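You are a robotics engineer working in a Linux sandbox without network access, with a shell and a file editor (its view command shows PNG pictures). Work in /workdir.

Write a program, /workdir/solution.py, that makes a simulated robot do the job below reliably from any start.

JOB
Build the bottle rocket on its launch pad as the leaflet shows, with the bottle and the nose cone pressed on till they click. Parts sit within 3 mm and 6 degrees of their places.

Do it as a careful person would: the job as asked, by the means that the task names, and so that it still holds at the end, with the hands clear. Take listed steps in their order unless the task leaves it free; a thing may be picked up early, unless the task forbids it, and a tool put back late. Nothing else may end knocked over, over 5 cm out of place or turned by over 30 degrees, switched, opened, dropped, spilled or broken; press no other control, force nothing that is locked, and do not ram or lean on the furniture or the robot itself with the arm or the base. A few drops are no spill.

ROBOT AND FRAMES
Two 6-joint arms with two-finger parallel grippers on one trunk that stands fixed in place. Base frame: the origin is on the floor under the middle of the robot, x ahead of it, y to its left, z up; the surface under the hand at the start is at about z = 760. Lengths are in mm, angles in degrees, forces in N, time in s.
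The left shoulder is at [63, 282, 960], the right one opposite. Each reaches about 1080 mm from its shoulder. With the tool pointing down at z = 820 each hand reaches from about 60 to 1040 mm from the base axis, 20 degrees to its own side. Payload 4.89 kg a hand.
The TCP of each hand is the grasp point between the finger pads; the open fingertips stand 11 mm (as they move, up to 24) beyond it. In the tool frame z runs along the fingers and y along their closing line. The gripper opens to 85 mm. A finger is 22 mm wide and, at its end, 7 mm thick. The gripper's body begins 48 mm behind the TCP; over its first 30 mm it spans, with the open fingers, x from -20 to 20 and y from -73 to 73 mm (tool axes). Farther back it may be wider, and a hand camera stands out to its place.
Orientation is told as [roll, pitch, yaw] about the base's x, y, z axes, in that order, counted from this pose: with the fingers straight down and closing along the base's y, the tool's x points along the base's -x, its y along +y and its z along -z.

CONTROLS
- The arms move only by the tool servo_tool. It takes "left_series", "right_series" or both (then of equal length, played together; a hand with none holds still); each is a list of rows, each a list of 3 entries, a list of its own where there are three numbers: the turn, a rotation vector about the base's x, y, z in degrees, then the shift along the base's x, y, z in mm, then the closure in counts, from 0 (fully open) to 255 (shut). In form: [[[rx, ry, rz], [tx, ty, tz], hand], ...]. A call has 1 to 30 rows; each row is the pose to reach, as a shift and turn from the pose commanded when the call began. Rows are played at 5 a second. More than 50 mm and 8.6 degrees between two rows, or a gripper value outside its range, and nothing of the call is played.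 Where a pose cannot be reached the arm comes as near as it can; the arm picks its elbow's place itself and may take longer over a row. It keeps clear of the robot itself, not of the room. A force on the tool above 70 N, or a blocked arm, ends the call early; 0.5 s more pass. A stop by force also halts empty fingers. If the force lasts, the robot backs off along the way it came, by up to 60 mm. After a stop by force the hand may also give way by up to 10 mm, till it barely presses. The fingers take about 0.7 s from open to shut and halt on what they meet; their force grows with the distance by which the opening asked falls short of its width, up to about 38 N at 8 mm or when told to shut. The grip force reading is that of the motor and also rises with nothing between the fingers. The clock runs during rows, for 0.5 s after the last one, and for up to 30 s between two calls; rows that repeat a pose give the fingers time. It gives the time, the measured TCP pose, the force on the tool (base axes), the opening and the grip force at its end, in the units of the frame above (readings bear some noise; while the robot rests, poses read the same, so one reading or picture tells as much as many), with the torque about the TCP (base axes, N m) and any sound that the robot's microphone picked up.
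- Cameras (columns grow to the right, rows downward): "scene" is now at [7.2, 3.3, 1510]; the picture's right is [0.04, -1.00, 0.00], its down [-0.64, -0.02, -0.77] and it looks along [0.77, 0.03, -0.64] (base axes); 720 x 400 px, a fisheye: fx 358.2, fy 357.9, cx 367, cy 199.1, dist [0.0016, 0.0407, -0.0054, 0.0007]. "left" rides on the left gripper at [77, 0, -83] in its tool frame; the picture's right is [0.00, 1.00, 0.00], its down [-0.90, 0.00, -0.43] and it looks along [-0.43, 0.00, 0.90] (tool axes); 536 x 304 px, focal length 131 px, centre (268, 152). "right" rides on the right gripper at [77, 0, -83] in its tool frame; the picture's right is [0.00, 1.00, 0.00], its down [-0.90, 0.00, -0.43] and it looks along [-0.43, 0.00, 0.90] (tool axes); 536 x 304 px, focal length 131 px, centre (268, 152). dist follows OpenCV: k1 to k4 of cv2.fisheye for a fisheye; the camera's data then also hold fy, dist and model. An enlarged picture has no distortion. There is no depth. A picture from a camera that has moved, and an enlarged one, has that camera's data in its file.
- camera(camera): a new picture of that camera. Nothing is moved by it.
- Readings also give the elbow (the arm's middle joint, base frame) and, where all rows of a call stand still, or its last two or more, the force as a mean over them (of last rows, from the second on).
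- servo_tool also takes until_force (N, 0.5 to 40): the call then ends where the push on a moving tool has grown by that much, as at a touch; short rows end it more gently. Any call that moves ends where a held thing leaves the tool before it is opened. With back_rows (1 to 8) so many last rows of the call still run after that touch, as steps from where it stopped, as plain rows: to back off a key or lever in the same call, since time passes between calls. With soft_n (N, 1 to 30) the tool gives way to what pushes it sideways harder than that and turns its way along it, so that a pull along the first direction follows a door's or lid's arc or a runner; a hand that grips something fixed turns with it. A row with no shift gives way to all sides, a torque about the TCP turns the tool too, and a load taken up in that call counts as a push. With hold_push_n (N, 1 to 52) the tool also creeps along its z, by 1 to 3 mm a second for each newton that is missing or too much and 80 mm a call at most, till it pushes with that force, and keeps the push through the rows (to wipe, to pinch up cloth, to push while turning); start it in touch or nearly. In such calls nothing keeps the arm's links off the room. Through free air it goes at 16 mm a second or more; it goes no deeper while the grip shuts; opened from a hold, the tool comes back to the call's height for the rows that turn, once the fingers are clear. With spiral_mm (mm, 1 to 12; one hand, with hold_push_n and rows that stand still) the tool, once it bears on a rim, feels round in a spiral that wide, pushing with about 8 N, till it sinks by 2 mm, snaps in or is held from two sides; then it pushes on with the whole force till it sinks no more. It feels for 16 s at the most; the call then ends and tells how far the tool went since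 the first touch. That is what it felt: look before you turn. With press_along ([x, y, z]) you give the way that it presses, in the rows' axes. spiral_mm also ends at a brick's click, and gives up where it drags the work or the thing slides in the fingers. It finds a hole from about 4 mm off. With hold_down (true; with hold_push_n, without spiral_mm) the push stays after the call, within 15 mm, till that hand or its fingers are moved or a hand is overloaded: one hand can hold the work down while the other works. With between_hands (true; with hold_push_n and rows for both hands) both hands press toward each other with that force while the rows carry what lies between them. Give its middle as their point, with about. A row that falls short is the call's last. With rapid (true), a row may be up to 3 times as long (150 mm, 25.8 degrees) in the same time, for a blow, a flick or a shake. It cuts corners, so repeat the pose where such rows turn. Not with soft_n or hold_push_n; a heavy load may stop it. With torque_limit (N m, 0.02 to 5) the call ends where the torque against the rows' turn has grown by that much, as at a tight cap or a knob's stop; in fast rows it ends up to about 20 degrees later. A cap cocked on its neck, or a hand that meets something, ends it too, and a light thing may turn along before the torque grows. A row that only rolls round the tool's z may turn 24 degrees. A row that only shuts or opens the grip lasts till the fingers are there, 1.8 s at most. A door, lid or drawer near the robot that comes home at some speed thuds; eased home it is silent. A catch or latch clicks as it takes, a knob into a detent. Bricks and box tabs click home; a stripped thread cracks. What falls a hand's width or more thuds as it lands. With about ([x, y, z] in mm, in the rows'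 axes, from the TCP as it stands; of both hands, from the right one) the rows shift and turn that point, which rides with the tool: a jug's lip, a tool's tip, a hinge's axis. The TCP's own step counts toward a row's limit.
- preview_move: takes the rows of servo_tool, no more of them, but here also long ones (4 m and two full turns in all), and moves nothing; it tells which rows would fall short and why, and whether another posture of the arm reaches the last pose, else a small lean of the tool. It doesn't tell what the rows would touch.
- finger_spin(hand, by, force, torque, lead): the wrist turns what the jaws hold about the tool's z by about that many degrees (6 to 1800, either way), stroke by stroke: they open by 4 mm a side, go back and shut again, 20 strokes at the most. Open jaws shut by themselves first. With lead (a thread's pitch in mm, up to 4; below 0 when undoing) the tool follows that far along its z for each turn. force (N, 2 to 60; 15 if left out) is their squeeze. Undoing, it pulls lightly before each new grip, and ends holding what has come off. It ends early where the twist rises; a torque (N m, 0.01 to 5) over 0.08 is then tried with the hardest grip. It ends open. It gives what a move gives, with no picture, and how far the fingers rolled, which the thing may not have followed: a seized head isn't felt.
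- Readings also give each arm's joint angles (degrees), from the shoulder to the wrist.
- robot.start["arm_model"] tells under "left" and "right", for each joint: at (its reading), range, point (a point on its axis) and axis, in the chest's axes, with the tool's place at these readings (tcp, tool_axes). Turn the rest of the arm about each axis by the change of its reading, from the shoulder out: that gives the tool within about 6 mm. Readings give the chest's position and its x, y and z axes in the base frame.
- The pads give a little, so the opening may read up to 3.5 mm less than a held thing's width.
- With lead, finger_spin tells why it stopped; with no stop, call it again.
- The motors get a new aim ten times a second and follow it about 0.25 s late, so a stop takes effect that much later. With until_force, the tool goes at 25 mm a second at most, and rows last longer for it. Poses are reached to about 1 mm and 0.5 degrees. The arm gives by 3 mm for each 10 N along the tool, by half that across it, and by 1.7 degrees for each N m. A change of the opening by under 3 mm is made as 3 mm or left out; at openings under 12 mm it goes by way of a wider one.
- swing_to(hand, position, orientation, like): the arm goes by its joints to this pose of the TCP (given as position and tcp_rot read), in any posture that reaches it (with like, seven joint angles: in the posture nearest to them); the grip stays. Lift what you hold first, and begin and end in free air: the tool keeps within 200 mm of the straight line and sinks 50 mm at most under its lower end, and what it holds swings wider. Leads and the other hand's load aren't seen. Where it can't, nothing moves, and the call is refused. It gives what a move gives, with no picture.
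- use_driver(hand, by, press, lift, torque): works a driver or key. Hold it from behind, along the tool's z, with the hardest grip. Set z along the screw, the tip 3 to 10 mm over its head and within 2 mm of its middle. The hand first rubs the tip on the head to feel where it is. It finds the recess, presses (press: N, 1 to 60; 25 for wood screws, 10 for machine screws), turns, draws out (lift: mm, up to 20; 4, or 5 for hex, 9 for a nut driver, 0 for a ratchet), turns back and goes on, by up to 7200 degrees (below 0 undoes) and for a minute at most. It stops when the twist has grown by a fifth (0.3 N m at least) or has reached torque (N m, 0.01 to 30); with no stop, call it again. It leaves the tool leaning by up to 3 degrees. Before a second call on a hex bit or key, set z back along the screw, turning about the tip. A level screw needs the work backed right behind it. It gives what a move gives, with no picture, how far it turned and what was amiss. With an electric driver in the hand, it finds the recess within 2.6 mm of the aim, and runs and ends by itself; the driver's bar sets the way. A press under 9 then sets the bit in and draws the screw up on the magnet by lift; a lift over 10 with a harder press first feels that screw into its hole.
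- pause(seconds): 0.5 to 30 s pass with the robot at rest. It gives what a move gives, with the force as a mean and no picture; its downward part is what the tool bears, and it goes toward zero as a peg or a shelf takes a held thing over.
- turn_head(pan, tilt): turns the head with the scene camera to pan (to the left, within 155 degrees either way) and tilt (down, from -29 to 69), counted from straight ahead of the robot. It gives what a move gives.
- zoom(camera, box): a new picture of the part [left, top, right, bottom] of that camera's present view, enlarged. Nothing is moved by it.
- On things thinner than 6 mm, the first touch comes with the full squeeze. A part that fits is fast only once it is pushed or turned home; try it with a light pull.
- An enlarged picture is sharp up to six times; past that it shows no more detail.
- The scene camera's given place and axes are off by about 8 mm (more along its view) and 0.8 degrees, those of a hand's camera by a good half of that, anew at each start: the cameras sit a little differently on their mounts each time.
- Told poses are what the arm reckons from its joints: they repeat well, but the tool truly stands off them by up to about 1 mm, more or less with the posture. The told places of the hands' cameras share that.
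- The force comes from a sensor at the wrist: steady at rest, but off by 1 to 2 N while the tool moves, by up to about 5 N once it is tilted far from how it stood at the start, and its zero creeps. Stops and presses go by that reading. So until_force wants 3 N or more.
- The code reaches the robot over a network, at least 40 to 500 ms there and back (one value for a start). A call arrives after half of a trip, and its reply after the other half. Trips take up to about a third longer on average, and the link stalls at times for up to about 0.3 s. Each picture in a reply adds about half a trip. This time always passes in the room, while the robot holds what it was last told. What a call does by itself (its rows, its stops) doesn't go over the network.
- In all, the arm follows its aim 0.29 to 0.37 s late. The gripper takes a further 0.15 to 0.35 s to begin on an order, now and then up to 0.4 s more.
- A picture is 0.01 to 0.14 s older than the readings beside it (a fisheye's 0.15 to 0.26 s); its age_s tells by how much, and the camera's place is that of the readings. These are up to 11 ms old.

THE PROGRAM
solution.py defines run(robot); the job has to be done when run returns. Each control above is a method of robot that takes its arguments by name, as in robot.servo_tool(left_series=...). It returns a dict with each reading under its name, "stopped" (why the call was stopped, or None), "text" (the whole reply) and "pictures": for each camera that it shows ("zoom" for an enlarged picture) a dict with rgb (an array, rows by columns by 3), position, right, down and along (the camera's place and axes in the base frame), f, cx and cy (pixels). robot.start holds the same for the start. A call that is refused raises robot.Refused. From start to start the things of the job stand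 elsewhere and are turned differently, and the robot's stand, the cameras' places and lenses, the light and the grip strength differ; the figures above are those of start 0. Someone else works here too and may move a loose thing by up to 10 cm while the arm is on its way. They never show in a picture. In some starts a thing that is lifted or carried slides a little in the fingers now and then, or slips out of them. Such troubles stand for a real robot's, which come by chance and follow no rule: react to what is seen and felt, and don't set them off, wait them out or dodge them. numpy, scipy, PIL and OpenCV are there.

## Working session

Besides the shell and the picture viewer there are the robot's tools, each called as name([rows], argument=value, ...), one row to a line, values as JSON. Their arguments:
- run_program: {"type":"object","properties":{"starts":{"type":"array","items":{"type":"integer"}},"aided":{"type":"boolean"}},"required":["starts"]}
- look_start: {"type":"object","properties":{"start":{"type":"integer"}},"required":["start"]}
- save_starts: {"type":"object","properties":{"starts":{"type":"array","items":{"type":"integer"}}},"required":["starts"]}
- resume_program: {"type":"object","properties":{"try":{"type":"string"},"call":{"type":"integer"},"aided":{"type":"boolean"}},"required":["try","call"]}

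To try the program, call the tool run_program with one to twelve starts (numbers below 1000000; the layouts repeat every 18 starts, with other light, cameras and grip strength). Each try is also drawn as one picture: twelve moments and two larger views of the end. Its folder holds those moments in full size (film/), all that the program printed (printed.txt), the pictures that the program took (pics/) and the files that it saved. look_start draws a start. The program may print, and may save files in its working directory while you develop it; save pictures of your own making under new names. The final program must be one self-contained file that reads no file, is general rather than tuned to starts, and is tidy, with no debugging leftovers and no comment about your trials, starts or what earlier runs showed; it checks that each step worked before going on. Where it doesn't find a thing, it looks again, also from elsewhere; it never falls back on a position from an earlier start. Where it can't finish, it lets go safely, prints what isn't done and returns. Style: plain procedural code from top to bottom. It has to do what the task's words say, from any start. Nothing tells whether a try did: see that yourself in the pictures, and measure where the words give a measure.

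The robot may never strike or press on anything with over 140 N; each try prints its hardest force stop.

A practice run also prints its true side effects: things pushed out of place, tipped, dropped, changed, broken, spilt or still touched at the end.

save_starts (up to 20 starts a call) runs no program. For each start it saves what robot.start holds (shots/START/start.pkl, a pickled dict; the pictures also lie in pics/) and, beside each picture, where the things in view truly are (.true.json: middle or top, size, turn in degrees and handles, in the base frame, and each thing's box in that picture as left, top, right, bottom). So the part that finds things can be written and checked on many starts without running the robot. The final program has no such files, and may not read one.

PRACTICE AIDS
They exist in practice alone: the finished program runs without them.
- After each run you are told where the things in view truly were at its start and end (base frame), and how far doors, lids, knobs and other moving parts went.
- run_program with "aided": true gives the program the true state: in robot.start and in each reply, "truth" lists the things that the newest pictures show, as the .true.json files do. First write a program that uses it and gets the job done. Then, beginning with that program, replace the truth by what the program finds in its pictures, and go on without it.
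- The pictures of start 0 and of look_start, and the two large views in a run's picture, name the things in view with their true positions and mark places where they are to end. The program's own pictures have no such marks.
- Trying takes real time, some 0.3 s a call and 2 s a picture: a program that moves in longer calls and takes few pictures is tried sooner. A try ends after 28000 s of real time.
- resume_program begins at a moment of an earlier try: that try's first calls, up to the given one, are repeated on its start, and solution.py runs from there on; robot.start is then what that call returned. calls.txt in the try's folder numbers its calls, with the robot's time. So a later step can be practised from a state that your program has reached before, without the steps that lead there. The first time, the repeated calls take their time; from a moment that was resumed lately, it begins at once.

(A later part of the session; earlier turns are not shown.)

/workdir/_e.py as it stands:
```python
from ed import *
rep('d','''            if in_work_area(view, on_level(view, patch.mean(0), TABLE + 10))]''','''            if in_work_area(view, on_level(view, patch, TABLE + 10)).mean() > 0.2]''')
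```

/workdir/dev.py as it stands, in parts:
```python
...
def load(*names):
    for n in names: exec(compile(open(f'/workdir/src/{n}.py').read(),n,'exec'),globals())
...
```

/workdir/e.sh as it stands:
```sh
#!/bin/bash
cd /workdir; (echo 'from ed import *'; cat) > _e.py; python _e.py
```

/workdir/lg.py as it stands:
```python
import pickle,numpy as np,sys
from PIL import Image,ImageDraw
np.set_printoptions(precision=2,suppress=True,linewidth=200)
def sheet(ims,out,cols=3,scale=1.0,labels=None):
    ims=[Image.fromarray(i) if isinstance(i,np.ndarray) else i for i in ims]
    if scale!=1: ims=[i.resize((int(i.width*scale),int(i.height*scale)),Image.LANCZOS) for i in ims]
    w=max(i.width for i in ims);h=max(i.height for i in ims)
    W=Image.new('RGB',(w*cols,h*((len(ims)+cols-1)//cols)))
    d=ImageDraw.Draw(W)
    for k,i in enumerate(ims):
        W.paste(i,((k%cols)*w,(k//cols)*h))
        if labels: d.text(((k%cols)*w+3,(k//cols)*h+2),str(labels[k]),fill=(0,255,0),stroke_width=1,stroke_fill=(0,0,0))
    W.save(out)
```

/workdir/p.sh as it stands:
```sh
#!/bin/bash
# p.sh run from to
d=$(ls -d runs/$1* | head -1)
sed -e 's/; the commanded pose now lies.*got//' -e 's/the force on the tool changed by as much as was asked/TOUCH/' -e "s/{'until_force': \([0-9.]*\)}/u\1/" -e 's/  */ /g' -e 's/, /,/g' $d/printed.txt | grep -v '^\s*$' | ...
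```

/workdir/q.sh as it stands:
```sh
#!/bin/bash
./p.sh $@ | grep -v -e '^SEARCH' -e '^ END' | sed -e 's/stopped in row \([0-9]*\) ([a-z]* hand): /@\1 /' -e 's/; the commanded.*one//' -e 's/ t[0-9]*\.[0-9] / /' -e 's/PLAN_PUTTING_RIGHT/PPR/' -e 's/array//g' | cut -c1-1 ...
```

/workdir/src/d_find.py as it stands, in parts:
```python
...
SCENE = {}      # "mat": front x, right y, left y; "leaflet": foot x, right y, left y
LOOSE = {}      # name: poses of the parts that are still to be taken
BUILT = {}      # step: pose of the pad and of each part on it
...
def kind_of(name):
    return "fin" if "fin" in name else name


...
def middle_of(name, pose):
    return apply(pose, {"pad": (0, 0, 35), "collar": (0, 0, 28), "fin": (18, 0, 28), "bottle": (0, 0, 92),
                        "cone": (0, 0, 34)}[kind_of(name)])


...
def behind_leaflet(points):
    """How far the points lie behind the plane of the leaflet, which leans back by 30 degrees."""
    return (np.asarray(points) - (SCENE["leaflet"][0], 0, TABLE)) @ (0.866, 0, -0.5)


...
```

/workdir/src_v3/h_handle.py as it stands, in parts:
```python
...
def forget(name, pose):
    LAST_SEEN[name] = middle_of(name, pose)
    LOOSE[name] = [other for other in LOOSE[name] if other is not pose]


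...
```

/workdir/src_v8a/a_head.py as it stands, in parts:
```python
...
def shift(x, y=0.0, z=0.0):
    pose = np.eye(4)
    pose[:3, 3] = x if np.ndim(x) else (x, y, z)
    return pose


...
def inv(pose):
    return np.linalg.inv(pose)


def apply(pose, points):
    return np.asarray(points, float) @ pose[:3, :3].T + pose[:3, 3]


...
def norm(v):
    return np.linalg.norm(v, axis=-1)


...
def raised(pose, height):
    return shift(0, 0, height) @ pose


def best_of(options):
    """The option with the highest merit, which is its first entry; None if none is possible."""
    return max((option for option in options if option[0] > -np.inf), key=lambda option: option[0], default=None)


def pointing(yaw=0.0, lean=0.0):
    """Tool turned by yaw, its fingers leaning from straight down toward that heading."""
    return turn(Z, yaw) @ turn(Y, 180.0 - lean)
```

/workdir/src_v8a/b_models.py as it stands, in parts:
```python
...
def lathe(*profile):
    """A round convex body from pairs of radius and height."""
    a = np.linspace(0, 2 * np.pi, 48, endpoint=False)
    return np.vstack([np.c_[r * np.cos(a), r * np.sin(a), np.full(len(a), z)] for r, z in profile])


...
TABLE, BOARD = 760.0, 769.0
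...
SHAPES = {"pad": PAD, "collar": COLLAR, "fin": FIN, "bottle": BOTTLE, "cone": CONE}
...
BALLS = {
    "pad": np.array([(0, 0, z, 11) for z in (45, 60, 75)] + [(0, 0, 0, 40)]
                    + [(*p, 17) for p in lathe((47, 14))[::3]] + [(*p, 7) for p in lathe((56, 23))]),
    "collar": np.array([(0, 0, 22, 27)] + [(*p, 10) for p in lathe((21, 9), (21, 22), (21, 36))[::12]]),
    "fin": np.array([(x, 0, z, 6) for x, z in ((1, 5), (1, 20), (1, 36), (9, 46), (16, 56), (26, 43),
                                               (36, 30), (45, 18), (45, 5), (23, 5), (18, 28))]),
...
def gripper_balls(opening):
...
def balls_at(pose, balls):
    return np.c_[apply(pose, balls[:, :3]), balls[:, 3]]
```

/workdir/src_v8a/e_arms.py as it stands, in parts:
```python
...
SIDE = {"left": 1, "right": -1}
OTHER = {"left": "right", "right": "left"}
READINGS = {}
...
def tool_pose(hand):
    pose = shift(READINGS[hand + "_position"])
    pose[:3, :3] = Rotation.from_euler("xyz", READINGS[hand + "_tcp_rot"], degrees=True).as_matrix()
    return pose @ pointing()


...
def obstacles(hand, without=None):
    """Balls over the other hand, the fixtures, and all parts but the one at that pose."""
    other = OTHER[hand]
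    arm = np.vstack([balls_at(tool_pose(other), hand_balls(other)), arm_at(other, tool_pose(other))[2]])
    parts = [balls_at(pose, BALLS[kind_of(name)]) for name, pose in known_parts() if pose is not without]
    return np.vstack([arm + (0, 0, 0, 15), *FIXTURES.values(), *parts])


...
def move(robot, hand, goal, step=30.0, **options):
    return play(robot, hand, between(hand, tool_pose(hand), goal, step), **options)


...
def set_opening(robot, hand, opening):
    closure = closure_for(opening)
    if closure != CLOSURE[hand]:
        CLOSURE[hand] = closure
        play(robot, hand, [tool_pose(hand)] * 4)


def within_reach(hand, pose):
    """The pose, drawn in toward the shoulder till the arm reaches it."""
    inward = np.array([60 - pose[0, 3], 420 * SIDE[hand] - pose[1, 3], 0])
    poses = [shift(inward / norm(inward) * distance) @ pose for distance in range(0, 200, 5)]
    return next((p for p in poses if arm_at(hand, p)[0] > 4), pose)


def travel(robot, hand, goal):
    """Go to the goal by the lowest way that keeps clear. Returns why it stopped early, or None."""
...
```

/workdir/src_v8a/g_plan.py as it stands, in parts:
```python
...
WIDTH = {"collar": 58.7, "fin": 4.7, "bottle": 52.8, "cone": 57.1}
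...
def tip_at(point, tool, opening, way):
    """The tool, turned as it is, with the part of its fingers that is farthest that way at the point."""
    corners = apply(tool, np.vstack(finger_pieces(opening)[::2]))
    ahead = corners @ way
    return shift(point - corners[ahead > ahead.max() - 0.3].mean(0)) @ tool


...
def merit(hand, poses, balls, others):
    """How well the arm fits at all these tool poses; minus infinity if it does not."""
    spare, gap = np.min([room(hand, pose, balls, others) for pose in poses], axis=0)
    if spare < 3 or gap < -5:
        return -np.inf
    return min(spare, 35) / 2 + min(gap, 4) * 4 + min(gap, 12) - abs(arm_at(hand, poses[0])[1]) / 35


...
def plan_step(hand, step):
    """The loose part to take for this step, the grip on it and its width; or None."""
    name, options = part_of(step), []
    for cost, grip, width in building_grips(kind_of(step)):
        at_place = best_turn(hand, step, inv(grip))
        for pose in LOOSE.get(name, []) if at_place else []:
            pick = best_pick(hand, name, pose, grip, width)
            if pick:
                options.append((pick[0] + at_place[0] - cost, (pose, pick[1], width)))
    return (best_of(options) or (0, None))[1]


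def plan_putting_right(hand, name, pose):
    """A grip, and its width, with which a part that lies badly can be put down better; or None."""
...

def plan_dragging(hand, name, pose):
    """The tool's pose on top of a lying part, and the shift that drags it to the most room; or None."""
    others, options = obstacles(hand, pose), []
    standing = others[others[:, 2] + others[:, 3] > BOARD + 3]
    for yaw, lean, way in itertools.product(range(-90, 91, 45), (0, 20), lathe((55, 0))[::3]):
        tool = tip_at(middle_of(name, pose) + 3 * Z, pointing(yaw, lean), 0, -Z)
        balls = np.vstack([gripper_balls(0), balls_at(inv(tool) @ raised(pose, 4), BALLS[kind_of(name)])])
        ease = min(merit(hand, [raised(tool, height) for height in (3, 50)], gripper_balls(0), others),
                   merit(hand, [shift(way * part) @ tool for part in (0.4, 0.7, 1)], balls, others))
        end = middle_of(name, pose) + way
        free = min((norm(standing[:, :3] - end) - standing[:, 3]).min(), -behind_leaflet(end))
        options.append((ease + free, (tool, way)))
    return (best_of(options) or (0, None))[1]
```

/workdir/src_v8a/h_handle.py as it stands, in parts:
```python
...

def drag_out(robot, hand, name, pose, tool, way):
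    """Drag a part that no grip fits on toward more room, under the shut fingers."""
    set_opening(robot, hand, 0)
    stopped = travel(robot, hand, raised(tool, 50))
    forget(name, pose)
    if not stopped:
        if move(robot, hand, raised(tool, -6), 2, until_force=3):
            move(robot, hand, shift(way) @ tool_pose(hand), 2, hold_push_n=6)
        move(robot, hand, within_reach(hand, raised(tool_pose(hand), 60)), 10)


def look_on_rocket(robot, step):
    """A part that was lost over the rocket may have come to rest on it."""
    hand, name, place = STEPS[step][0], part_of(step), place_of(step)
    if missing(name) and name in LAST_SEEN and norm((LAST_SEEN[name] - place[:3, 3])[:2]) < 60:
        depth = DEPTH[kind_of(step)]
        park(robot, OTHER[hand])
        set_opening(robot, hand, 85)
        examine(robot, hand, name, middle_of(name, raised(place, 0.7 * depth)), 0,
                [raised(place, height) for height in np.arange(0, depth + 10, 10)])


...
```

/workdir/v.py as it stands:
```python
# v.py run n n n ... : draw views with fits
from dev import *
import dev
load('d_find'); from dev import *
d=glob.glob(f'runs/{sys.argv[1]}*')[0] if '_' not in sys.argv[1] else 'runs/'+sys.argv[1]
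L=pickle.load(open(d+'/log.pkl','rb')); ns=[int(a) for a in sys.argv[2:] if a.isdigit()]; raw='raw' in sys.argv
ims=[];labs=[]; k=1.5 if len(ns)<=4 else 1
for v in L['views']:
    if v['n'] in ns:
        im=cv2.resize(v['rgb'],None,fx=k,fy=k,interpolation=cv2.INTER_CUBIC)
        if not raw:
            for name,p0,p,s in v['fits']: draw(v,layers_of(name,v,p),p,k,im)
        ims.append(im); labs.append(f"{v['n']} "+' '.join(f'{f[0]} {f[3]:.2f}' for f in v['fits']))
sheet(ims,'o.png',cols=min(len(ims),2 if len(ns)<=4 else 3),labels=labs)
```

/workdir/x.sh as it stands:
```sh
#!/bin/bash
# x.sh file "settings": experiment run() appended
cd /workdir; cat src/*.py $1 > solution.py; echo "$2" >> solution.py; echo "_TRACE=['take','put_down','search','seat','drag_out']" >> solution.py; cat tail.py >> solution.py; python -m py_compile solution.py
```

```bash
cd /workdir && ./q.sh 050_start0 52 70 | cut -c1-150; python v.py 050_start0 58 61 63
```

```text
 #52 r n4 p[938.5,-48.3,853.1] r[-6.9,-15.7,30.4] F[0.0,-0.4,-1.8] w57.2/30 
TAKE right cone 57.1 -> True
 #53 r n5 p[854.0,-98.3,896.3] r[-15.5,-8.0,24.9] F[-0.4,0.2,-1.0] w57.2/30 
 #54 r n5 p[854.0,-98.4,896.7] r[-15.5,-8.0,24.9] F[-0.6,0.0,-0.9] w69.2/0 
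 #55 r n0 {'seconds': 1.5} p[854.0,-98.4,896.7] r[-15.5,-8.0,24.9] F[-0.7,0.2,-0.8] w69.2/0 
DROPPED 1 [854.6 -96.1 902.5]
 #56 r n5 p[854.0,-98.4,896.7] r[-15.5,-8.0,24.9] F[-0.5,0.1,-0.8] w85.2/0 
 #57 r n6 p[830.2,-98.3,1037.4] r[-0.2,-15.0,-0.1] F[-0.5,-0.2,-1.4] w85.2/0 
 see#59 bottle [ 838. -289.4 794.3 -175.8 90. ] moved[ 0.7 3.5 -3.2] share 0.38 err[-4.1 10. 0.3 0. ] tilt92
 rec#60 bottle [ 837.2 -298.9 798.1 -90. 91.8] err[-4.2 0.5 1.8 0. ] tilt92
 #61 r n8 p[918.7,33.3,914.2] r[0.3,-41.0,-20.0] F[-1.2,-0.3,-1.6] w85.2/0 
 #63 r n11 p[949.2,12.9,918.9] r[-0.3,-29.1,44.7] F[0.9,-1.0,-1.5] w85.2/0 
 rest [0.91,1.01,0.52]
 fallen#62 cone [956.2 42.1 803.8 163.1 116.8] ny-0.84 share 0.60 err[-1.2 -0.8 0.6 0. ] tilt117
PLAN_STEP right cone -> None
PPR right cone -> None
 #65 r n20 p[519.6,-330.0,999.1] r[0.5,0.0,-0.1] F[0.0,-0.1,-0.3] w85.2/0 
PPR left cone -> None
```

View /workdir/o.png

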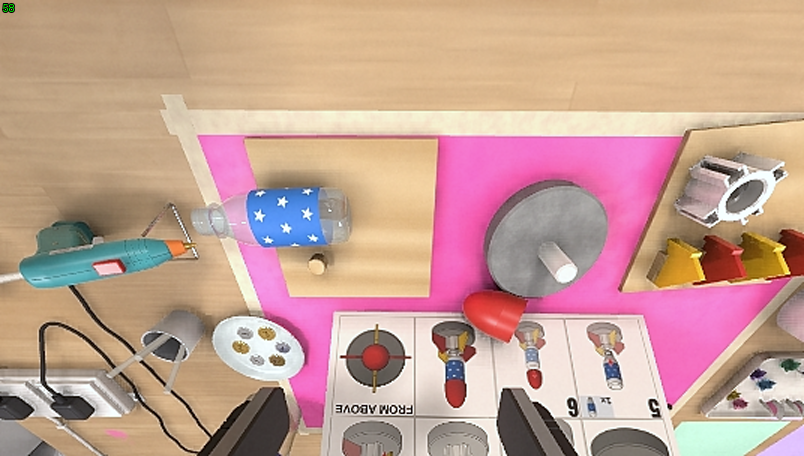

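```bash
cd /workdir && ./e.sh <<'EOF'
rep('g','''    others, options = obstacles(hand, pose), []
    standing''','''    kind, others, options = kind_of(name), obstacles(hand, pose), []
    top, lifted = middle_of(name, pose) + WIDTH[kind] / 2 * Z, raised(pose, 4 if kind == "fin" else 12)
    standing''','''        tool = tip_at(middle_of(name, pose) + 3 * Z, pointing(yaw, lean), 0, -Z)
        balls = np.vstack([gripper_balls(0), balls_at(inv(tool) @ raised(pose, 4), BALLS[kind_of(name)])])
''','''        tool = tip_at(top, pointing(yaw, lean), 0, -Z)
        balls = np.vstack([gripper_balls(0), balls_at(inv(tool) @ lifted, BALLS[kind])])
''')
rep('h','''move(robot, hand, raised(tool, -6), 2, until_force=3):
            move(robot, hand, shift(way)''','''move(robot, hand, raised(tool, -15), 2, until_force=3):
            move(robot, hand, shift(way)''',
'''    for pose, helper in itertools.product(fallen or LOOSE.get(name, []), (hand, OTHER[hand])):
''','''    tries = list(itertools.product(fallen or LOOSE.get(name, []), (hand, OTHER[hand])))
    for pose, helper in tries:
''','''    for pose, helper in itertools.product(fallen, (hand, OTHER[hand])):
''','''    for pose, helper in tries:
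''')
EOF
cat > t38.py <<'EOF'
from dev import *
import dev
load('d_find','e_arms','f_look','g_plan'); from dev import *
L=pickle.load(open(f'runs/{sys.argv[1]}/log.pkl','rb')); name=sys.argv[2]
SCENE.update(L['scene']); BUILT.update(L['built']); LOOSE.update(L['loose'])
for h,s in SIDE.items(): READINGS.update({h+'_position':[520,330*s,1000],h+'_tcp_rot':[0,0,0],h+'_grip_width':85})
for h in SIDE:
    for p in LOOSE[name]:
        r=plan_dragging(h,name,p); print(h,middle_of(name,p),r and (r[0][:3,3],r[0][:3,2],r[1]))
EOF
python t38.py 050_start0 cone; grep -n "" runs/050_start0/calls.txt | sed -n 53,60p
```

```text
left [952.05  12.02 788.53] (array([950.87,  13.2 , 842.46]), array([ 0.24, -0.24, -0.94]), array([-21.05, -50.81,   0.  ]))
right [952.05  12.02 788.53] None
53:53 98.8 s servo_tool
54:54 101.0 s servo_tool
55:55 103.3 s pause
56:56 105.8 s servo_tool
57:57 108.1 s servo_tool
58:58 108.4 s zoom
59:59 108.9 s zoom
60:60 109.5 s zoom
```

```bash
cd /workdir && ./e.sh <<'EOF'
rep('g','''range(-90, 91, 45), (0, 20), lathe''','''range(-90, 91, 45), (0, 20, 32), lathe''')
EOF
python t38.py 050_start0 cone; ./x.sh x8.py "TEST='cone'; TRIALS=0; SEED=2"
```

```text
left [952.05  12.02 788.53] (array([946.94,  12.02, 841.86]), array([ 0.53,  0.  , -0.85]), array([-21.05, -50.81,   0.  ]))
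right [952.05  12.02 788.53] (array([946.94,  12.02, 841.86]), array([ 0.53,  0.  , -0.85]), array([-21.05, -50.81,   0.  ]))
```

resume_program(try="runs/050_start0", call=57, aided=true)

```text
start 0: the program ran to its end; ended at 567 s after 159 calls; force stops 0; side effects: none; picture: runs/051_start0/film.png
truly, at the start (base frame, mm): launch pad middle [871.0, 57.0, 802.0], turned -82.0 degrees; fin collar middle [811.0, 206.0, 791.0], turned 140.0 degrees; rocket fin middle [881.0, 324.0, 800.0], turned 5.0 degrees; rocket fin middle [884.0, 284.0, 800.0], turned 5.0 degrees; rocket fin middle [888.0, 244.0, 800.0], turned 5.0 degrees; rocket fin middle [891.0, 204.0, 800.0], turned 5.0 degrees; rocket bottle middle [839.0, -219.0, 794.0], turned 4.0 degrees; nose cone middle [828.0, -117.0, 805.0], turned -90.0 degrees; short bottle sleeve middle [825.0, 455.0, 804.0], turned -90.0 degrees; rocket first parts board middle [845.0, 260.0, 770.0], turned -85.0 degrees; tall bottle sleeve middle [825.0, 585.0, 817.0], turned -90.0 degrees; plain bank tube middle [955.0, 460.0, 810.0], turned -90.0 degrees; glue gun switch middle [865.0, -366.0, 846.0], turned to -12.0 degrees (shut -12.0, open 12.0)
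truly, at the end (base frame, mm): launch pad middle [871.0, 57.0, 802.0], turned -82.0 degrees; fin collar middle [811.0, 206.0, 791.0], turned 140.0 degrees; rocket fin middle [881.0, 324.0, 800.0], turned 5.0 degrees; rocket fin middle [884.0, 284.0, 800.0], turned 5.0 degrees; rocket fin middle [888.0, 244.0, 800.0], turned 5.0 degrees; rocket fin middle [891.0, 204.0, 800.0], turned 5.0 degrees; rocket bottle middle [839.0, -226.0, 794.0], turned 5.0 degrees; nose cone middle [955.0, 15.0, 787.0], turned 18.0 degrees; leaflet middle [1069.0, 17.0, 893.0], turned -91.0 degrees; rocket second parts board middle [860.0, -155.0, 772.0], turned -90.0 degrees; coin middle [1035.0, -279.0, 765.0], turned 60.0 degrees; coin middle [1008.0, -295.0, 765.0], turned 110.0 degrees; coin middle [1062.0, -295.0, 765.0], turned 10.0 degrees; coin dish middle [1035.0, -310.0, 768.0], turned -90.0 degrees; coin middle [1008.0, -326.0, 765.0], turned 160.0 degrees; coin middle [1062.0, -326.0, 765.0], turned -40.0 degrees
truly, parts that move: glue gun switch turns from -12 (shut) to 12 (open) degrees: -12 at the start, -12 to -12 on the way, -12 at the end; glue gun trigger slides from 0 (shut) to 10 (open) mm: -0 at the start, -0 to -0 on the way, -0 at the end
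                                                                                                                                                                                                                                                                                                                                                                                                                                                                                                                                                                                                                                                                                                                                                                                                                                                                                                                                                                                                                                                                                                                                                                                                                                                                                                                                                                                                                                                                                                                                                                                                                                                                                                                                                                                                                                                                                                                                                                                                                                                                                                                                                                                                                                                                                                                                                                                                                                                                                                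                                                                       END ['pad'] 157 [FAIL10#157]
```

```bash
cd /workdir && ./q.sh 051_start0 20 62 | grep -v "see#\|rest"| cut -c1-170; grep -n "fallen#" runs/051_start0/printed.txt | cut -c1-120
```

```text
 #22 r n8 p[919.3,32.7,914.2] r[0.1,-40.9,-20.1] F[-1.6,-1.1,-1.5] w85.2/0 
 #24 r n11 p[948.4,12.1,918.4] r[0.0,-29.3,45.1] F[0.8,-0.9,-1.7] w85.2/0 
 fallen#23 cone [956.1 42.2 803.7 64.7 116.8] ny0.12 share 0.60 err[-1.3 -0.6 0.5 0. ] tilt117
PLAN_STEP right cone -> None
PPR right cone -> None
 #26 r n20 p[519.5,-330.0,1000.5] r[0.1,0.1,-0.1] F[0.2,0.5,-0.7] w85.2/0 
PPR left cone -> None
 #27 r n5 p[519.7,-329.9,1000.5] r[0.0,0.2,0.0] F[-0.1,0.5,-0.6] w0.0/27 
 #28 r n20 p[946.9,12.0,891.6] r[0.1,-31.9,-0.1] F[-0.7,-0.9,-1.8] w0.0/27 
 #29 r n30 u3 p[947.0,12.2,847.3] r[0.1,-32.0,-0.1] F[-0.2,-1.1,-1.4] w0.0/27 @25 TOUCH 
 #30 r n29 {'hold_push_n': 6} p[952.3,-38.4,805.0] r[0.1,-32.0,-0.1] F[-0.6,-0.5,-1.4] w0.0/28 
 #31 r n7 p[952.4,-38.3,864.7] r[0.1,-32.0,-0.1] F[-0.4,-0.9,-2.4] w0.0/28 
DRAG_OUT right cone -> None
 #32 r n5 p[952.5,-38.3,864.6] r[0.1,-32.0,-0.1] F[-0.3,-0.7,-2.1] w85.2/0 
 #33 r n8 p[872.4,11.5,1027.3] r[0.0,-27.1,0.0] F[-0.2,-0.7,-1.7] w85.2/0 
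 #36 r n6 p[919.5,32.0,913.7] r[0.0,-41.1,-20.1] F[-1.0,-1.1,-2.1] w85.2/0 
 #38 r n11 p[949.3,11.8,919.2] r[-0.2,-29.0,45.4] F[0.6,-0.5,-1.3] w85.2/0 
 fallen#37 cone [956.1 43.1 803.1 172.1 115.8] ny-0.90 share 0.62 err[-0.7 -1.1 0.4 0. ] tilt117
PLAN_STEP right cone -> None
PPR right cone -> None
 #40 r n20 p[520.0,-330.3,999.5] r[-0.1,0.1,-0.2] F[0.0,0.2,-0.3] w85.2/0 
PPR left cone -> None
 #41 r n5 p[520.0,-330.3,999.5] r[0.0,0.1,-0.2] F[0.0,0.4,-0.2] w0.0/30 
 #42 r n20 p[947.0,13.0,891.1] r[-0.2,-31.9,-0.1] F[-0.7,-0.8,-2.1] w0.0/30 
 #43 r n30 u3 p[947.9,12.4,846.7] r[-0.2,-31.9,-0.1] F[0.1,-0.7,-0.2] w0.0/30 @26 TOUCH 
 #44 r n29 {'hold_push_n': 6} p[951.1,-38.5,807.9] r[-0.1,-32.1,-0.1] F[-0.6,-0.7,-1.6] w0.0/31 
 #45 r n7 p[951.1,-38.6,868.0] r[-0.1,-32.1,-0.1] F[-0.7,-0.4,-2.3] w0.0/30 
DRAG_OUT right cone -> None
 #46 r n5 p[951.1,-38.6,867.9] r[-0.1,-32.1,-0.1] F[-0.8,-0.7,-2.3] w85.2/0 
 #47 r n8 p[873.2,13.3,1026.9] r[0.1,-27.1,0.2] F[-0.4,-0.8,-1.9] w85.2/0 
 #50 r n6 p[919.7,32.4,913.7] r[0.2,-40.9,-19.9] F[-1.8,-1.2,-1.9] w85.2/0 
 #52 r n11 p[949.3,11.4,919.2] r[-0.2,-29.2,44.9] F[0.6,-1.2,-1.6] w85.2/0 
 fallen#51 cone [956.1 42.9 803.4 64.4 116.1] ny0.13 share 0.59 err[-1. -1.2 0.6 0. ] tilt117
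PLAN_STEP right cone -> None
PPR right cone -> None
 #54 r n20 p[519.5,-329.9,999.3] r[0.3,0.2,0.0] F[-0.4,0.4,-0.2] w85.2/0 
PPR left cone -> None
 #55 r n5 p[519.7,-329.8,999.3] r[0.2,0.2,0.0] F[-0.6,0.4,-0.6] w0.0/29 
 #56 r n20 p[946.3,12.4,891.9] r[-0.2,-31.8,-0.1] F[-0.1,-1.1,-2.1] w0.0/29 
 #57 r n30 u3 p[947.3,12.6,847.0] r[-0.2,-32.3,0.3] F[-0.7,-0.6,-0.8] w0.0/29 @26 TOUCH 
 #58 r n29 {'hold_push_n': 6} p[951.9,-37.9,807.1] r[-0.2,-32.3,0.3] F[-0.9,-0.5,-1.5] w0.0/29 
 #59 r n7 p[952.0,-37.8,866.8] r[-0.2,-32.3,0.3] F[-0.5,-0.8,-1.6] w0.0/29 
DRAG_OUT right cone -> None
 #60 r n5 p[952.0,-37.8,866.6] r[-0.2,-32.3,0.3] F[-0.8,-0.9,-1.8] w85.2/0 
 #61 r n8 p[872.5,12.3,1026.5] r[0.1,-27.0,-0.2] F[-0.3,-0.2,-2.3] w85.2/0 
18:    fallen#23 cone [956.1  42.2 803.7  64.7 116.8] ny0.12 share 0.60 err[-1.3 -0.6  0.5  0. ] tilt117
36:    fallen#37 cone [956.1  43.1 803.1 172.1 115.8] ny-0.90 share 0.62 err[-0.7 -1.1  0.4  0. ] tilt117
54:    fallen#51 cone [956.1  42.9 803.4  64.4 116.1] ny0.13 share 0.59 err[-1.  -1.2  0.6  0. ] tilt117
72:    fallen#65 cone [956.   43.8 803.3 131.8 116.4] ny-0.40 share 0.64 err[-0.9 -1.3  0.3  0. ] tilt117
90:    fallen#79 cone [ 956.1   44.   803.1 -166.   116.5] ny-0.68 share 0.60 err[-1.7 -1.   0.1  0. ] tilt117
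108:    fallen#93 cone [955.9  44.7 803.5   0.4 116.5] ny0.86 share 0.60 err[-1.7 -0.3  0.4  0. ] tilt117
126:    fallen#107 cone [956.   45.  803.5   0.9 116.6] ny0.86 share 0.65 err[-1.2 -1.   0.4  0. ] tilt117
144:    fallen#121 cone [956.5  45.2 802.9 175.4 115.8] ny-0.90 share 0.60 err[-0.9 -1.1  0.2  0. ] tilt117
162:    fallen#135 cone [956.4  45.6 802.2 -17.8 115.6] ny0.81 share 0.65 err[-1.8 -1.7 -0.4  0. ] tilt115
180:    fallen#149 cone [956.9  46.2 802.2   3.  115. ] ny0.85 share 0.60 err[-1.6 -1.3 -0.   0. ] tilt115
```

```bash
cd /workdir && ./e.sh <<'EOF'
cut('g','def plan_dragging','    return (best_of(options) or (0, None))[1]\n\n\n# ---','XX') if False else None
s=open('/workdir/src/g_plan.py').read()
i=s.index('def plan_dragging')
s=s[:i]+'''def plan_nudge(hand, name, pose):
    """The tool's pose on top of a lying fin or behind another part, and the shift toward the most room; or None."""
    kind, middle, others, options = kind_of(name), middle_of(name, pose), obstacles(hand, pose), []
    standing, lifted = others[others[:, 2] + others[:, 3] > BOARD + 3], raised(pose, 4 if kind == "fin" else 12)
    for yaw, lean, way in itertools.product(range(-90, 91, 45), (0, 20, 32), lathe((1, 0))[::3]):
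        behind = ((middle - apply(pose, np.vstack(SHAPES[kind]))) @ way).max() + 16
        tool = tip_at(middle + 3 * Z if kind == "fin" else middle - behind * way, pointing(yaw, lean), 0, -Z)
        balls = np.vstack([gripper_balls(0), balls_at(inv(tool) @ lifted, BALLS[kind])])
        ease = min(merit(hand, [raised(tool, height) for height in (3, 25, 50)], gripper_balls(0), others),
                   merit(hand, [shift(way * distance) @ tool for distance in (22, 38, 55)], balls, others))
        end = middle + 55 * way
        free = min((norm(standing[:, :3] - end) - standing[:, 3]).min(), -behind_leaflet(end))
        options.append((ease + free, (tool, 55 * way)))
    return (best_of(options) or (0, None))[1]


'''
open('/workdir/src/g_plan.py','w').write(s)
s=open('/workdir/src/h_handle.py').read()
i=s.index('def drag_out'); j=s.index('def look_on_rocket')
s=s[:i]+'''def nudge(robot, hand, name, pose, tool, way):
    """Bring a part that no grip fits on toward more room with the shut fingers: drag a fin, push any other."""
    set_opening(robot, hand, 0)
    stopped = travel(robot, hand, raised(tool, 50))
    forget(name, pose)
    if stopped:
        return
    touched = move(robot, hand, raised(tool, -6), 2, until_force=3)
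    if touched and "fin" in name:
        move(robot, hand, shift(way) @ tool_pose(hand), 2, hold_push_n=6)
    elif not touched:
        move(robot, hand, shift(way) @ tool, 2, until_force=4)
    move(robot, hand, within_reach(hand, raised(tool_pose(hand), 60)), 10)


'''+s[j:]
s=s.replace('plan_dragging','plan_nudge').replace('drag_out','nudge')
open('/workdir/src/h_handle.py','w').write(s)
EOF
sed -i 's/drag_out/nudge/' mk.sh x.sh; sed -i 's/plan_dragging/plan_nudge/' t38.py; python t38.py 050_start0 cone; tail -c 200 src/g_plan.py | cat -A | tail -4; head -3 src/h_handle.py
```

```text
left [952.05  12.02 788.53] (array([971.29,  70.82, 813.31]), array([ 0.37, -0.37, -0.85]), array([-21.05, -50.81,   0.  ]))
right [952.05  12.02 788.53] (array([948.43,  67.79, 813.31]), array([ 0.37,  0.37, -0.85]), array([ -0., -55.,   0.]))
        options.append((ease + free, (tool, 55 * way)))$
    return (best_of(options) or (0, None))[1]$
$
$
# ---------------------------------------------------------------- taking and putting down

SQUEEZE = {"collar": 10.0, "fin": 10.0, "bottle": 7.3, "cone": 7.1}    # the opening asked, under the width
```

```bash
cd /workdir && ./x.sh x8.py "TEST='cone'; TRIALS=0; SEED=2"
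```

```text
(no output)
```

resume_program(try="runs/050_start0", call=57, aided=true)

```text
start 0: the program ran to its end; ended at 500 s after 149 calls; force stops 0; side effects: none; picture: runs/052_start0/film.png
truly, at the start (base frame, mm): launch pad middle [871.0, 57.0, 802.0], turned -82.0 degrees; fin collar middle [811.0, 206.0, 791.0], turned 140.0 degrees; rocket fin middle [881.0, 324.0, 800.0], turned 5.0 degrees; rocket fin middle [884.0, 284.0, 800.0], turned 5.0 degrees; rocket fin middle [888.0, 244.0, 800.0], turned 5.0 degrees; rocket fin middle [891.0, 204.0, 800.0], turned 5.0 degrees; rocket bottle middle [839.0, -219.0, 794.0], turned 4.0 degrees; nose cone middle [828.0, -117.0, 805.0], turned -90.0 degrees; short bottle sleeve middle [825.0, 455.0, 804.0], turned -90.0 degrees; rocket first parts board middle [845.0, 260.0, 770.0], turned -85.0 degrees; tall bottle sleeve middle [825.0, 585.0, 817.0], turned -90.0 degrees; plain bank tube middle [955.0, 460.0, 810.0], turned -90.0 degrees; glue gun switch middle [865.0, -366.0, 846.0], turned to -12.0 degrees (shut -12.0, open 12.0)
truly, at the end (base frame, mm): launch pad middle [871.0, 57.0, 802.0], turned -82.0 degrees; fin collar middle [811.0, 206.0, 791.0], turned 140.0 degrees; rocket fin middle [881.0, 324.0, 800.0], turned 5.0 degrees; rocket fin middle [884.0, 284.0, 800.0], turned 5.0 degrees; rocket fin middle [888.0, 244.0, 800.0], turned 5.0 degrees; rocket fin middle [891.0, 204.0, 800.0], turned 5.0 degrees; rocket bottle middle [839.0, -226.0, 794.0], turned 5.0 degrees; nose cone middle [953.0, 11.0, 787.0], turned 8.0 degrees; leaflet middle [1068.0, 17.0, 893.0], turned -91.0 degrees; rocket first parts board middle [845.0, 260.0, 770.0], turned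 -85.0 degrees; rocket second parts board middle [860.0, -155.0, 772.0], turned -90.0 degrees; felt-tip marker middle [1174.0, 319.0, 767.0], turned -178.0 degrees; short bottle sleeve middle [825.0, 455.0, 804.0], turned -90.0 degrees; felt-tip marker middle [1219.0, 319.0, 767.0], turned -178.0 degrees; plain bank tube middle [955.0, 460.0, 810.0], turned -90.0 degrees; coin dish middle [1035.0, -310.0, 768.0], turned -90.0 degrees
truly, parts that move: glue gun switch turns from -12 (shut) to 12 (open) degrees: -12 at the start, -12 to -12 on the way, -12 at the end; glue gun trigger slides from 0 (shut) to 10 (open) mm: -0 at the start, -0 to -0 on the way, -0 at the end
                                                                                                                                                                                                                                                                                                                                                                                                                                                                                                                                                                                                                                                                                                                                                                                                                                                                                                                                                                                                                                                                                                                                                                                                                                                                                                                                                                                                                                                                                                                                                                                                                                                                                                                                                                                  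                                                                                                                                                                                                                                                                                                                                                                                                                                                                                                                                                                                                                                                                                                                                                                                     END ['pad'] 147 [FAIL10#147]
```

```bash
cd /workdir && ./q.sh 052_start0 24 62 | grep -v "see#\|rest"| cut -c1-170
```

```text
 #24 r n11 p[948.9,11.9,919.1] r[0.0,-29.1,45.0] F[0.8,-0.9,-1.7] w85.2/0 
 #26 r n20 p[519.9,-329.5,999.8] r[0.0,-0.1,0.2] F[0.1,0.1,-0.1] w85.2/0 
PPR left cone -> None
 #27 r n5 p[519.8,-329.5,999.9] r[0.0,-0.1,0.2] F[0.1,0.3,-0.1] w0.0/31 
 #28 r n22 p[948.7,67.5,863.3] r[0.3,-31.7,44.8] F[0.6,-1.4,-1.7] w0.0/30 
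 #29 r n30 u3 p[948.2,67.8,815.9] r[-0.2,-32.1,45.0] F[0.9,-0.7,-0.5] w0.0/30 @27 TOUCH 
 #30 r n7 p[948.3,67.5,875.9] r[-0.2,-32.1,45.0] F[0.7,-1.3,-1.8] w0.0/31 
NUDGE right cone -> None
 #31 r n5 p[948.3,67.4,875.8] r[-0.2,-32.1,45.0] F[1.0,-1.2,-1.9] w85.2/0 
 #32 r n8 p[872.8,12.1,1026.9] r[0.2,-27.2,-0.1] F[-0.8,-0.8,-1.6] w85.2/0 
 #35 r n6 p[919.8,31.6,913.9] r[0.1,-40.8,-20.2] F[-1.7,-0.5,-1.8] w85.2/0 
 #37 r n11 p[949.0,9.7,919.2] r[-0.2,-29.1,45.2] F[0.9,-1.0,-1.8] w85.2/0 
 fallen#36 cone [ 956.1 42.2 803.9 -141. 116.6] ny-0.34 share 0.60 err[-1.5 -0.6 0.8 0. ] tilt117
PLAN_STEP right cone -> None
PPR right cone -> None
 #39 r n20 p[520.0,-329.2,999.6] r[0.0,-0.2,0.1] F[-0.5,-0.2,-0.2] w85.2/0 
PPR left cone -> None
 #40 r n5 p[520.2,-329.2,999.6] r[0.0,-0.2,0.2] F[-0.3,0.1,-0.2] w0.0/27 
 #41 r n21 p[948.2,67.6,863.6] r[0.3,-31.5,44.7] F[0.7,-1.3,-1.3] w0.0/28 
 #42 r n30 u3 p[948.4,67.6,816.2] r[-0.1,-31.9,44.9] F[0.7,-1.2,-0.9] w0.0/27 @27 TOUCH 
 #43 r n7 p[948.5,67.6,875.9] r[-0.1,-32.0,44.9] F[1.0,-1.3,-2.1] w0.0/28 
NUDGE right cone -> None
 #44 r n5 p[948.4,67.6,875.7] r[-0.1,-31.9,44.9] F[0.8,-1.1,-2.2] w84.8/0 
 #45 r n8 p[872.2,11.7,1027.0] r[0.0,-27.3,0.3] F[-0.5,-0.3,-2.2] w84.8/0 
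 #48 r n6 p[919.4,31.3,913.3] r[0.3,-40.7,-20.1] F[-1.0,-0.6,-1.2] w84.8/0 
 #50 r n11 p[948.4,9.9,919.3] r[-0.2,-29.4,45.0] F[0.3,-1.1,-1.8] w84.8/0 
 fallen#49 cone [956.2 42. 803.9 13.8 116.6] ny0.67 share 0.59 err[-1.3 -0.9 0.7 0. ] tilt117
PLAN_STEP right cone -> None
PPR right cone -> None
 #52 r n20 p[519.6,-329.4,1000.0] r[-0.2,0.1,0.0] F[0.4,0.0,-0.1] w84.8/0 
PPR left cone -> None
 #53 r n5 p[520.0,-329.5,1000.0] r[-0.1,0.1,0.0] F[-0.5,0.0,-0.2] w0.0/30 
 #54 r n21 p[948.1,67.9,862.6] r[0.1,-32.0,44.9] F[0.8,-1.3,-1.8] w0.0/30 
 #55 r n29 u3 p[948.5,67.7,816.1] r[0.1,-32.0,44.9] F[0.7,-0.9,-0.4] w0.0/30 @27 TOUCH 
 #56 r n7 p[948.4,67.5,876.1] r[0.1,-32.0,44.9] F[0.9,-1.5,-1.8] w0.0/30 
NUDGE right cone -> None
 #57 r n5 p[948.4,67.5,875.9] r[0.1,-32.0,44.9] F[0.8,-1.2,-2.1] w85.2/0 
 #58 r n8 p[873.0,11.6,1027.0] r[0.1,-27.0,0.2] F[-0.7,-0.4,-2.3] w85.2/0 
 #61 r n6 p[919.7,30.5,913.3] r[-0.3,-40.9,-20.0] F[-1.6,-0.8,-1.4] w85.2/0 
 fallen#62 cone [956.4 42.2 803.5 -92.7 116.3] ny0.04 share 0.62 err[-1.2 -0.7 0.5 0. ] tilt117
PLAN_STEP right cone -> None
PPR right cone -> None
```

```bash
cd /workdir && ./e.sh <<'EOF'
rep('h','''    if touched and "fin" in name:
        move(robot, hand, shift(way) @ tool_pose(hand), 2, hold_push_n=6)
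    elif not touched:
        move(robot, hand, shift(way) @ tool, 2, until_force=4)
''','''    if "fin" not in name:
        move(robot, hand, raised(tool_pose(hand), 5))
        move(robot, hand, shift(way) @ tool_pose(hand), 2, until_force=5)
    elif touched:
        move(robot, hand, shift(way) @ tool_pose(hand), 2, hold_push_n=6)
''')
EOF
./x.sh x8.py "TEST='cone'; TRIALS=0; SEED=2"
```

```text
(no output)
```

resume_program(try="runs/050_start0", call=57, aided=true)

```text
start 0: the program ran to its end; ended at 555 s after 169 calls; force stops 0; side effects: none; picture: runs/053_start0/film.png
truly, at the start (base frame, mm): launch pad middle [871.0, 57.0, 802.0], turned -82.0 degrees; fin collar middle [811.0, 206.0, 791.0], turned 140.0 degrees; rocket fin middle [881.0, 324.0, 800.0], turned 5.0 degrees; rocket fin middle [884.0, 284.0, 800.0], turned 5.0 degrees; rocket fin middle [888.0, 244.0, 800.0], turned 5.0 degrees; rocket fin middle [891.0, 204.0, 800.0], turned 5.0 degrees; rocket bottle middle [839.0, -219.0, 794.0], turned 4.0 degrees; nose cone middle [828.0, -117.0, 805.0], turned -90.0 degrees; short bottle sleeve middle [825.0, 455.0, 804.0], turned -90.0 degrees; rocket first parts board middle [845.0, 260.0, 770.0], turned -85.0 degrees; tall bottle sleeve middle [825.0, 585.0, 817.0], turned -90.0 degrees; plain bank tube middle [955.0, 460.0, 810.0], turned -90.0 degrees; glue gun switch middle [865.0, -366.0, 846.0], turned to -12.0 degrees (shut -12.0, open 12.0)
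truly, at the end (base frame, mm): launch pad middle [871.0, 57.0, 802.0], turned -82.0 degrees; fin collar middle [811.0, 206.0, 791.0], turned 140.0 degrees; rocket fin middle [881.0, 324.0, 800.0], turned 5.0 degrees; rocket fin middle [884.0, 284.0, 800.0], turned 5.0 degrees; rocket fin middle [888.0, 244.0, 800.0], turned 5.0 degrees; rocket fin middle [891.0, 204.0, 800.0], turned 5.0 degrees; rocket bottle middle [839.0, -226.0, 794.0], turned 5.0 degrees; nose cone middle [950.0, 5.0, 787.0], turned 3.0 degrees; leaflet middle [1068.0, 17.0, 893.0], turned -91.0 degrees; rocket second parts board middle [860.0, -155.0, 772.0], turned -90.0 degrees; rocket first parts board middle [845.0, 260.0, 770.0], turned -85.0 degrees; felt-tip marker middle [1174.0, 319.0, 767.0], turned -178.0 degrees; coin dish middle [1035.0, -310.0, 768.0], turned -90.0 degrees; short bottle sleeve middle [825.0, 455.0, 804.0], turned -90.0 degrees; felt-tip marker middle [1219.0, 319.0, 767.0], turned -178.0 degrees; glue gun switch middle [865.0, -366.0, 846.0], turned to -12.0 degrees (shut -12.0, open 12.0)
truly, parts that move: glue gun switch turns from -12 (shut) to 12 (open) degrees: -12 at the start, -12 to -12 on the way, -12 at the end; glue gun trigger slides from 0 (shut) to 10 (open) mm: -0 at the start, -0 to -0 on the way, -0 at the end
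                                                                                                                                                                                                                                                                                                                                                                                                                                                                                                                                                                                                                                                                                                                                                                                                                                                                                                                                                                                                                                                                                                                                                                                                                                                                                                                                                                                                                                                                                                                                                                                                                                                                                                                                                                                                                                                                                                                                                                                                                                                                                                                                                                                                                                                                                                                                                                                                                                                                                                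                                                                       END ['pad'] 167 [FAIL10#167]
```

```bash
cd /workdir && ./q.sh 053_start0 27 75 | grep -v "see#\|rest"| cut -c1-170
```

```text
 #27 r n5 p[519.8,-329.6,1000.0] r[0.0,0.3,-0.1] F[0.4,0.2,-0.2] w0.0/27 
 #28 r n22 p[948.2,67.7,862.7] r[0.1,-32.0,44.9] F[0.9,-1.7,-1.9] w0.0/28 
 #29 r n29 u3 p[949.0,67.8,816.0] r[0.1,-32.0,45.0] F[0.9,-0.8,-0.9] w0.0/27 @26 TOUCH 
 #30 r n2 p[949.0,67.5,821.1] r[0.1,-32.1,44.9] F[0.9,-1.1,-1.8] w0.0/28 
 #31 r n29 u5 p[949.4,43.1,823.1] r[0.0,-32.1,45.0] F[1.2,-0.5,0.9] w0.0/27 @15 TOUCH 
 #32 r n7 p[948.8,42.7,881.1] r[0.1,-32.1,44.9] F[1.2,-1.2,-1.6] w0.0/28 
NUDGE right cone -> None
 #33 r n5 p[948.8,42.7,881.0] r[0.1,-32.1,44.9] F[1.5,-1.1,-1.8] w85.2/0 
 #34 r n8 p[873.9,12.6,1027.5] r[-0.1,-27.2,0.3] F[-0.4,-0.4,-1.4] w85.2/0 
 #37 r n6 p[918.0,30.1,913.1] r[0.3,-40.8,-20.5] F[-1.3,-0.6,-2.2] w85.2/0 
 #39 r n11 p[948.5,10.6,919.2] r[-0.3,-29.2,45.3] F[0.8,-0.5,-2.0] w85.2/0 
 fallen#38 cone [956. 41.7 803.5 -5.1 116.3] ny0.89 share 0.62 err[-1.3 -1.3 0.6 0. ] tilt117
PLAN_STEP right cone -> None
PPR right cone -> None
 #41 r n20 p[519.3,-329.8,999.9] r[0.1,-0.1,-0.1] F[-0.1,0.1,-0.6] w85.2/0 
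PPR left cone -> None
 #42 r n5 p[519.5,-329.7,999.9] r[0.1,-0.1,0.0] F[-0.1,0.2,-0.7] w0.0/30 
 #43 r n22 p[948.7,67.1,862.8] r[0.0,-31.6,45.1] F[0.9,-1.7,-1.5] w0.0/30 
 #44 r n29 u3 p[948.0,67.7,815.8] r[-0.1,-32.3,45.1] F[1.3,-0.7,-0.5] w0.0/30 @26 TOUCH 
 #45 r n2 p[948.1,67.4,821.0] r[0.0,-32.4,45.0] F[1.2,-1.2,-1.9] w0.0/30 
 #46 r n29 u5 p[947.7,45.5,822.0] r[0.0,-32.3,45.0] F[1.4,-0.9,-0.6] w0.0/31 @14 TOUCH 
 #47 r n7 p[948.0,45.5,881.1] r[0.0,-32.4,45.0] F[0.9,-0.9,-2.0] w0.0/31 
NUDGE right cone -> None
 #48 r n5 p[948.0,45.5,881.0] r[0.0,-32.4,45.0] F[1.0,-1.1,-1.9] w84.8/0 
 #49 r n8 p[872.8,11.4,1026.7] r[0.1,-26.9,-0.2] F[-0.7,-0.3,-1.5] w84.8/0 
 #52 r n6 p[919.2,30.3,913.7] r[0.0,-40.9,-19.9] F[-1.3,-1.0,-1.7] w84.8/0 
 #54 r n11 p[948.8,10.2,919.2] r[-0.2,-29.1,45.2] F[0.8,-0.7,-1.8] w84.8/0 
 fallen#53 cone [955.8 41.6 803.5 171.1 116.1] ny-0.90 share 0.61 err[-1.6 -0.5 0.6 0. ] tilt117
PLAN_STEP right cone -> None
PPR right cone -> None
 #56 r n20 p[520.0,-330.3,999.8] r[0.1,0.0,-0.1] F[-0.5,0.4,0.3] w84.8/0 
PPR left cone -> None
 #57 r n5 p[520.2,-330.3,999.8] r[0.1,0.0,-0.1] F[-0.2,0.6,-0.1] w0.0/30 
 #58 r n26 p[970.6,63.0,863.3] r[0.1,-32.0,44.8] F[0.8,-1.2,-1.5] w0.0/30 
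 #59 r n29 u3 p[971.1,62.8,811.9] r[0.1,-32.0,44.8] F[1.0,-0.7,-0.5] w0.0/30 @28 TOUCH 
 #60 r n2 p[971.3,62.7,817.3] r[0.1,-32.0,44.8] F[0.8,-1.2,-1.4] w0.0/29 
 #61 r n29 u5 p[962.1,41.3,819.5] r[-0.4,-32.0,45.1] F[1.9,0.2,1.2] w0.0/30 @14 TOUCH 
 #62 r n7 p[962.0,40.8,877.5] r[-0.2,-32.0,45.0] F[0.8,-0.7,-1.9] w0.0/30 
NUDGE right cone -> None
 #63 r n5 p[962.0,40.8,877.5] r[-0.2,-32.0,45.0] F[0.9,-0.4,-2.0] w85.2/0 
 #64 r n8 p[873.0,12.0,1026.5] r[0.1,-26.9,0.1] F[-0.6,-0.3,-1.9] w85.2/0 
 #67 r n6 p[917.9,29.6,913.0] r[-0.1,-40.9,-20.2] F[-2.1,-0.9,-1.6] w85.2/0 
 #69 r n11 p[947.0,10.4,919.7] r[-0.2,-29.1,45.1] F[1.1,-0.6,-1.7] w85.2/0 
 fallen#68 cone [956.1 41. 802.9 157.2 115.5] ny-0.78 share 0.60 err[-1.8 -1.1 0.4 0. ] tilt116
PLAN_STEP right cone -> None
PPR right cone -> None
 #71 r n20 p[520.1,-330.4,1000.1] r[0.5,0.0,0.1] F[-0.1,0.1,0.0] w85.2/0 
PPR left cone -> None
 #72 r n5 p[520.4,-330.3,1000.1] r[0.4,0.1,0.1] F[0.1,0.5,-0.4] w0.0/27 
 #73 r n26 p[970.5,61.4,861.9] r[0.1,-31.8,44.8] F[0.5,-1.6,-1.3] w0.0/28 
 #74 r n29 u3 p[970.5,62.3,812.0] r[-0.4,-32.1,45.1] F[1.4,-1.5,-0.6] w0.0/27 @29 TOUCH 
 #75 r n2 p[970.7,62.4,816.9] r[-0.3,-32.2,45.0] F[0.3,-1.4,-1.6] w0.0/28 
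```

```bash
cd /workdir && ./e.sh <<'EOF'
rep('g','''        options.append((ease + free, (tool, 55 * way)))
''','''        if kind == "fin" or tool[:3, 2] @ way > -0.05:
            options.append((ease + free, (tool, 55 * way)))
''')
EOF
python t38.py 050_start0 cone; ./x.sh x8.py "TEST='cone'; TRIALS=0; SEED=2"
```

```text
left [952.05  12.02 788.53] (array([971.29,  70.82, 813.31]), array([ 0.37, -0.37, -0.85]), array([-21.05, -50.81,   0.  ]))
right [952.05  12.02 788.53] (array([946.94,  71.41, 813.31]), array([ 0.53,  0.  , -0.85]), array([ -0., -55.,   0.]))
```

resume_program(try="runs/050_start0", call=57, aided=true)

```text
start 0: the program ran to its end; ended at 567 s after 169 calls; force stops 0; side effects: none; picture: runs/054_start0/film.png
truly, at the start (base frame, mm): launch pad middle [871.0, 57.0, 802.0], turned -82.0 degrees; fin collar middle [811.0, 206.0, 791.0], turned 140.0 degrees; rocket fin middle [881.0, 324.0, 800.0], turned 5.0 degrees; rocket fin middle [884.0, 284.0, 800.0], turned 5.0 degrees; rocket fin middle [888.0, 244.0, 800.0], turned 5.0 degrees; rocket fin middle [891.0, 204.0, 800.0], turned 5.0 degrees; rocket bottle middle [839.0, -219.0, 794.0], turned 4.0 degrees; nose cone middle [828.0, -117.0, 805.0], turned -90.0 degrees; short bottle sleeve middle [825.0, 455.0, 804.0], turned -90.0 degrees; rocket first parts board middle [845.0, 260.0, 770.0], turned -85.0 degrees; tall bottle sleeve middle [825.0, 585.0, 817.0], turned -90.0 degrees; plain bank tube middle [955.0, 460.0, 810.0], turned -90.0 degrees; glue gun switch middle [865.0, -366.0, 846.0], turned to -12.0 degrees (shut -12.0, open 12.0)
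truly, at the end (base frame, mm): launch pad middle [871.0, 57.0, 802.0], turned -82.0 degrees; fin collar middle [811.0, 206.0, 791.0], turned 140.0 degrees; rocket fin middle [881.0, 324.0, 800.0], turned 5.0 degrees; rocket fin middle [884.0, 284.0, 800.0], turned 5.0 degrees; rocket fin middle [888.0, 244.0, 800.0], turned 5.0 degrees; rocket fin middle [891.0, 204.0, 800.0], turned 5.0 degrees; rocket bottle middle [839.0, -226.0, 794.0], turned 5.0 degrees; nose cone middle [954.0, 1.0, 789.0], turned 43.0 degrees; leaflet middle [1068.0, 17.0, 893.0], turned -90.0 degrees; rocket second parts board middle [860.0, -155.0, 772.0], turned -90.0 degrees; rocket first parts board middle [845.0, 260.0, 770.0], turned -85.0 degrees; coin middle [1035.0, -279.0, 765.0], turned 60.0 degrees; coin middle [1008.0, -295.0, 765.0], turned 110.0 degrees; coin middle [1062.0, -295.0, 765.0], turned 10.0 degrees; coin dish middle [1035.0, -310.0, 768.0], turned -90.0 degrees; coin middle [1008.0, -326.0, 765.0], turned 160.0 degrees
truly, parts that move: glue gun switch turns from -12 (shut) to 12 (open) degrees: -12 at the start, -12 to -12 on the way, -12 at the end; glue gun trigger slides from 0 (shut) to 10 (open) mm: -0 at the start, -0 to -0 on the way, -0 at the end
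                                                                                                                                                                                                                                                                                                                                                                                                                                                                                                                                                                                                                                                                                                                                                                                                                                                                                                                                                                                                                                                                                                                                                                                                                                                                                                                                                                                                                                                                                                                                                                                                                                                                                                                                                                                                                                                                                                                                                                                                                                                                                                                                                                                                                                                                                                                                                                                                                                                                                                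                                                                       END ['pad'] 167 [FAIL10#167]
```

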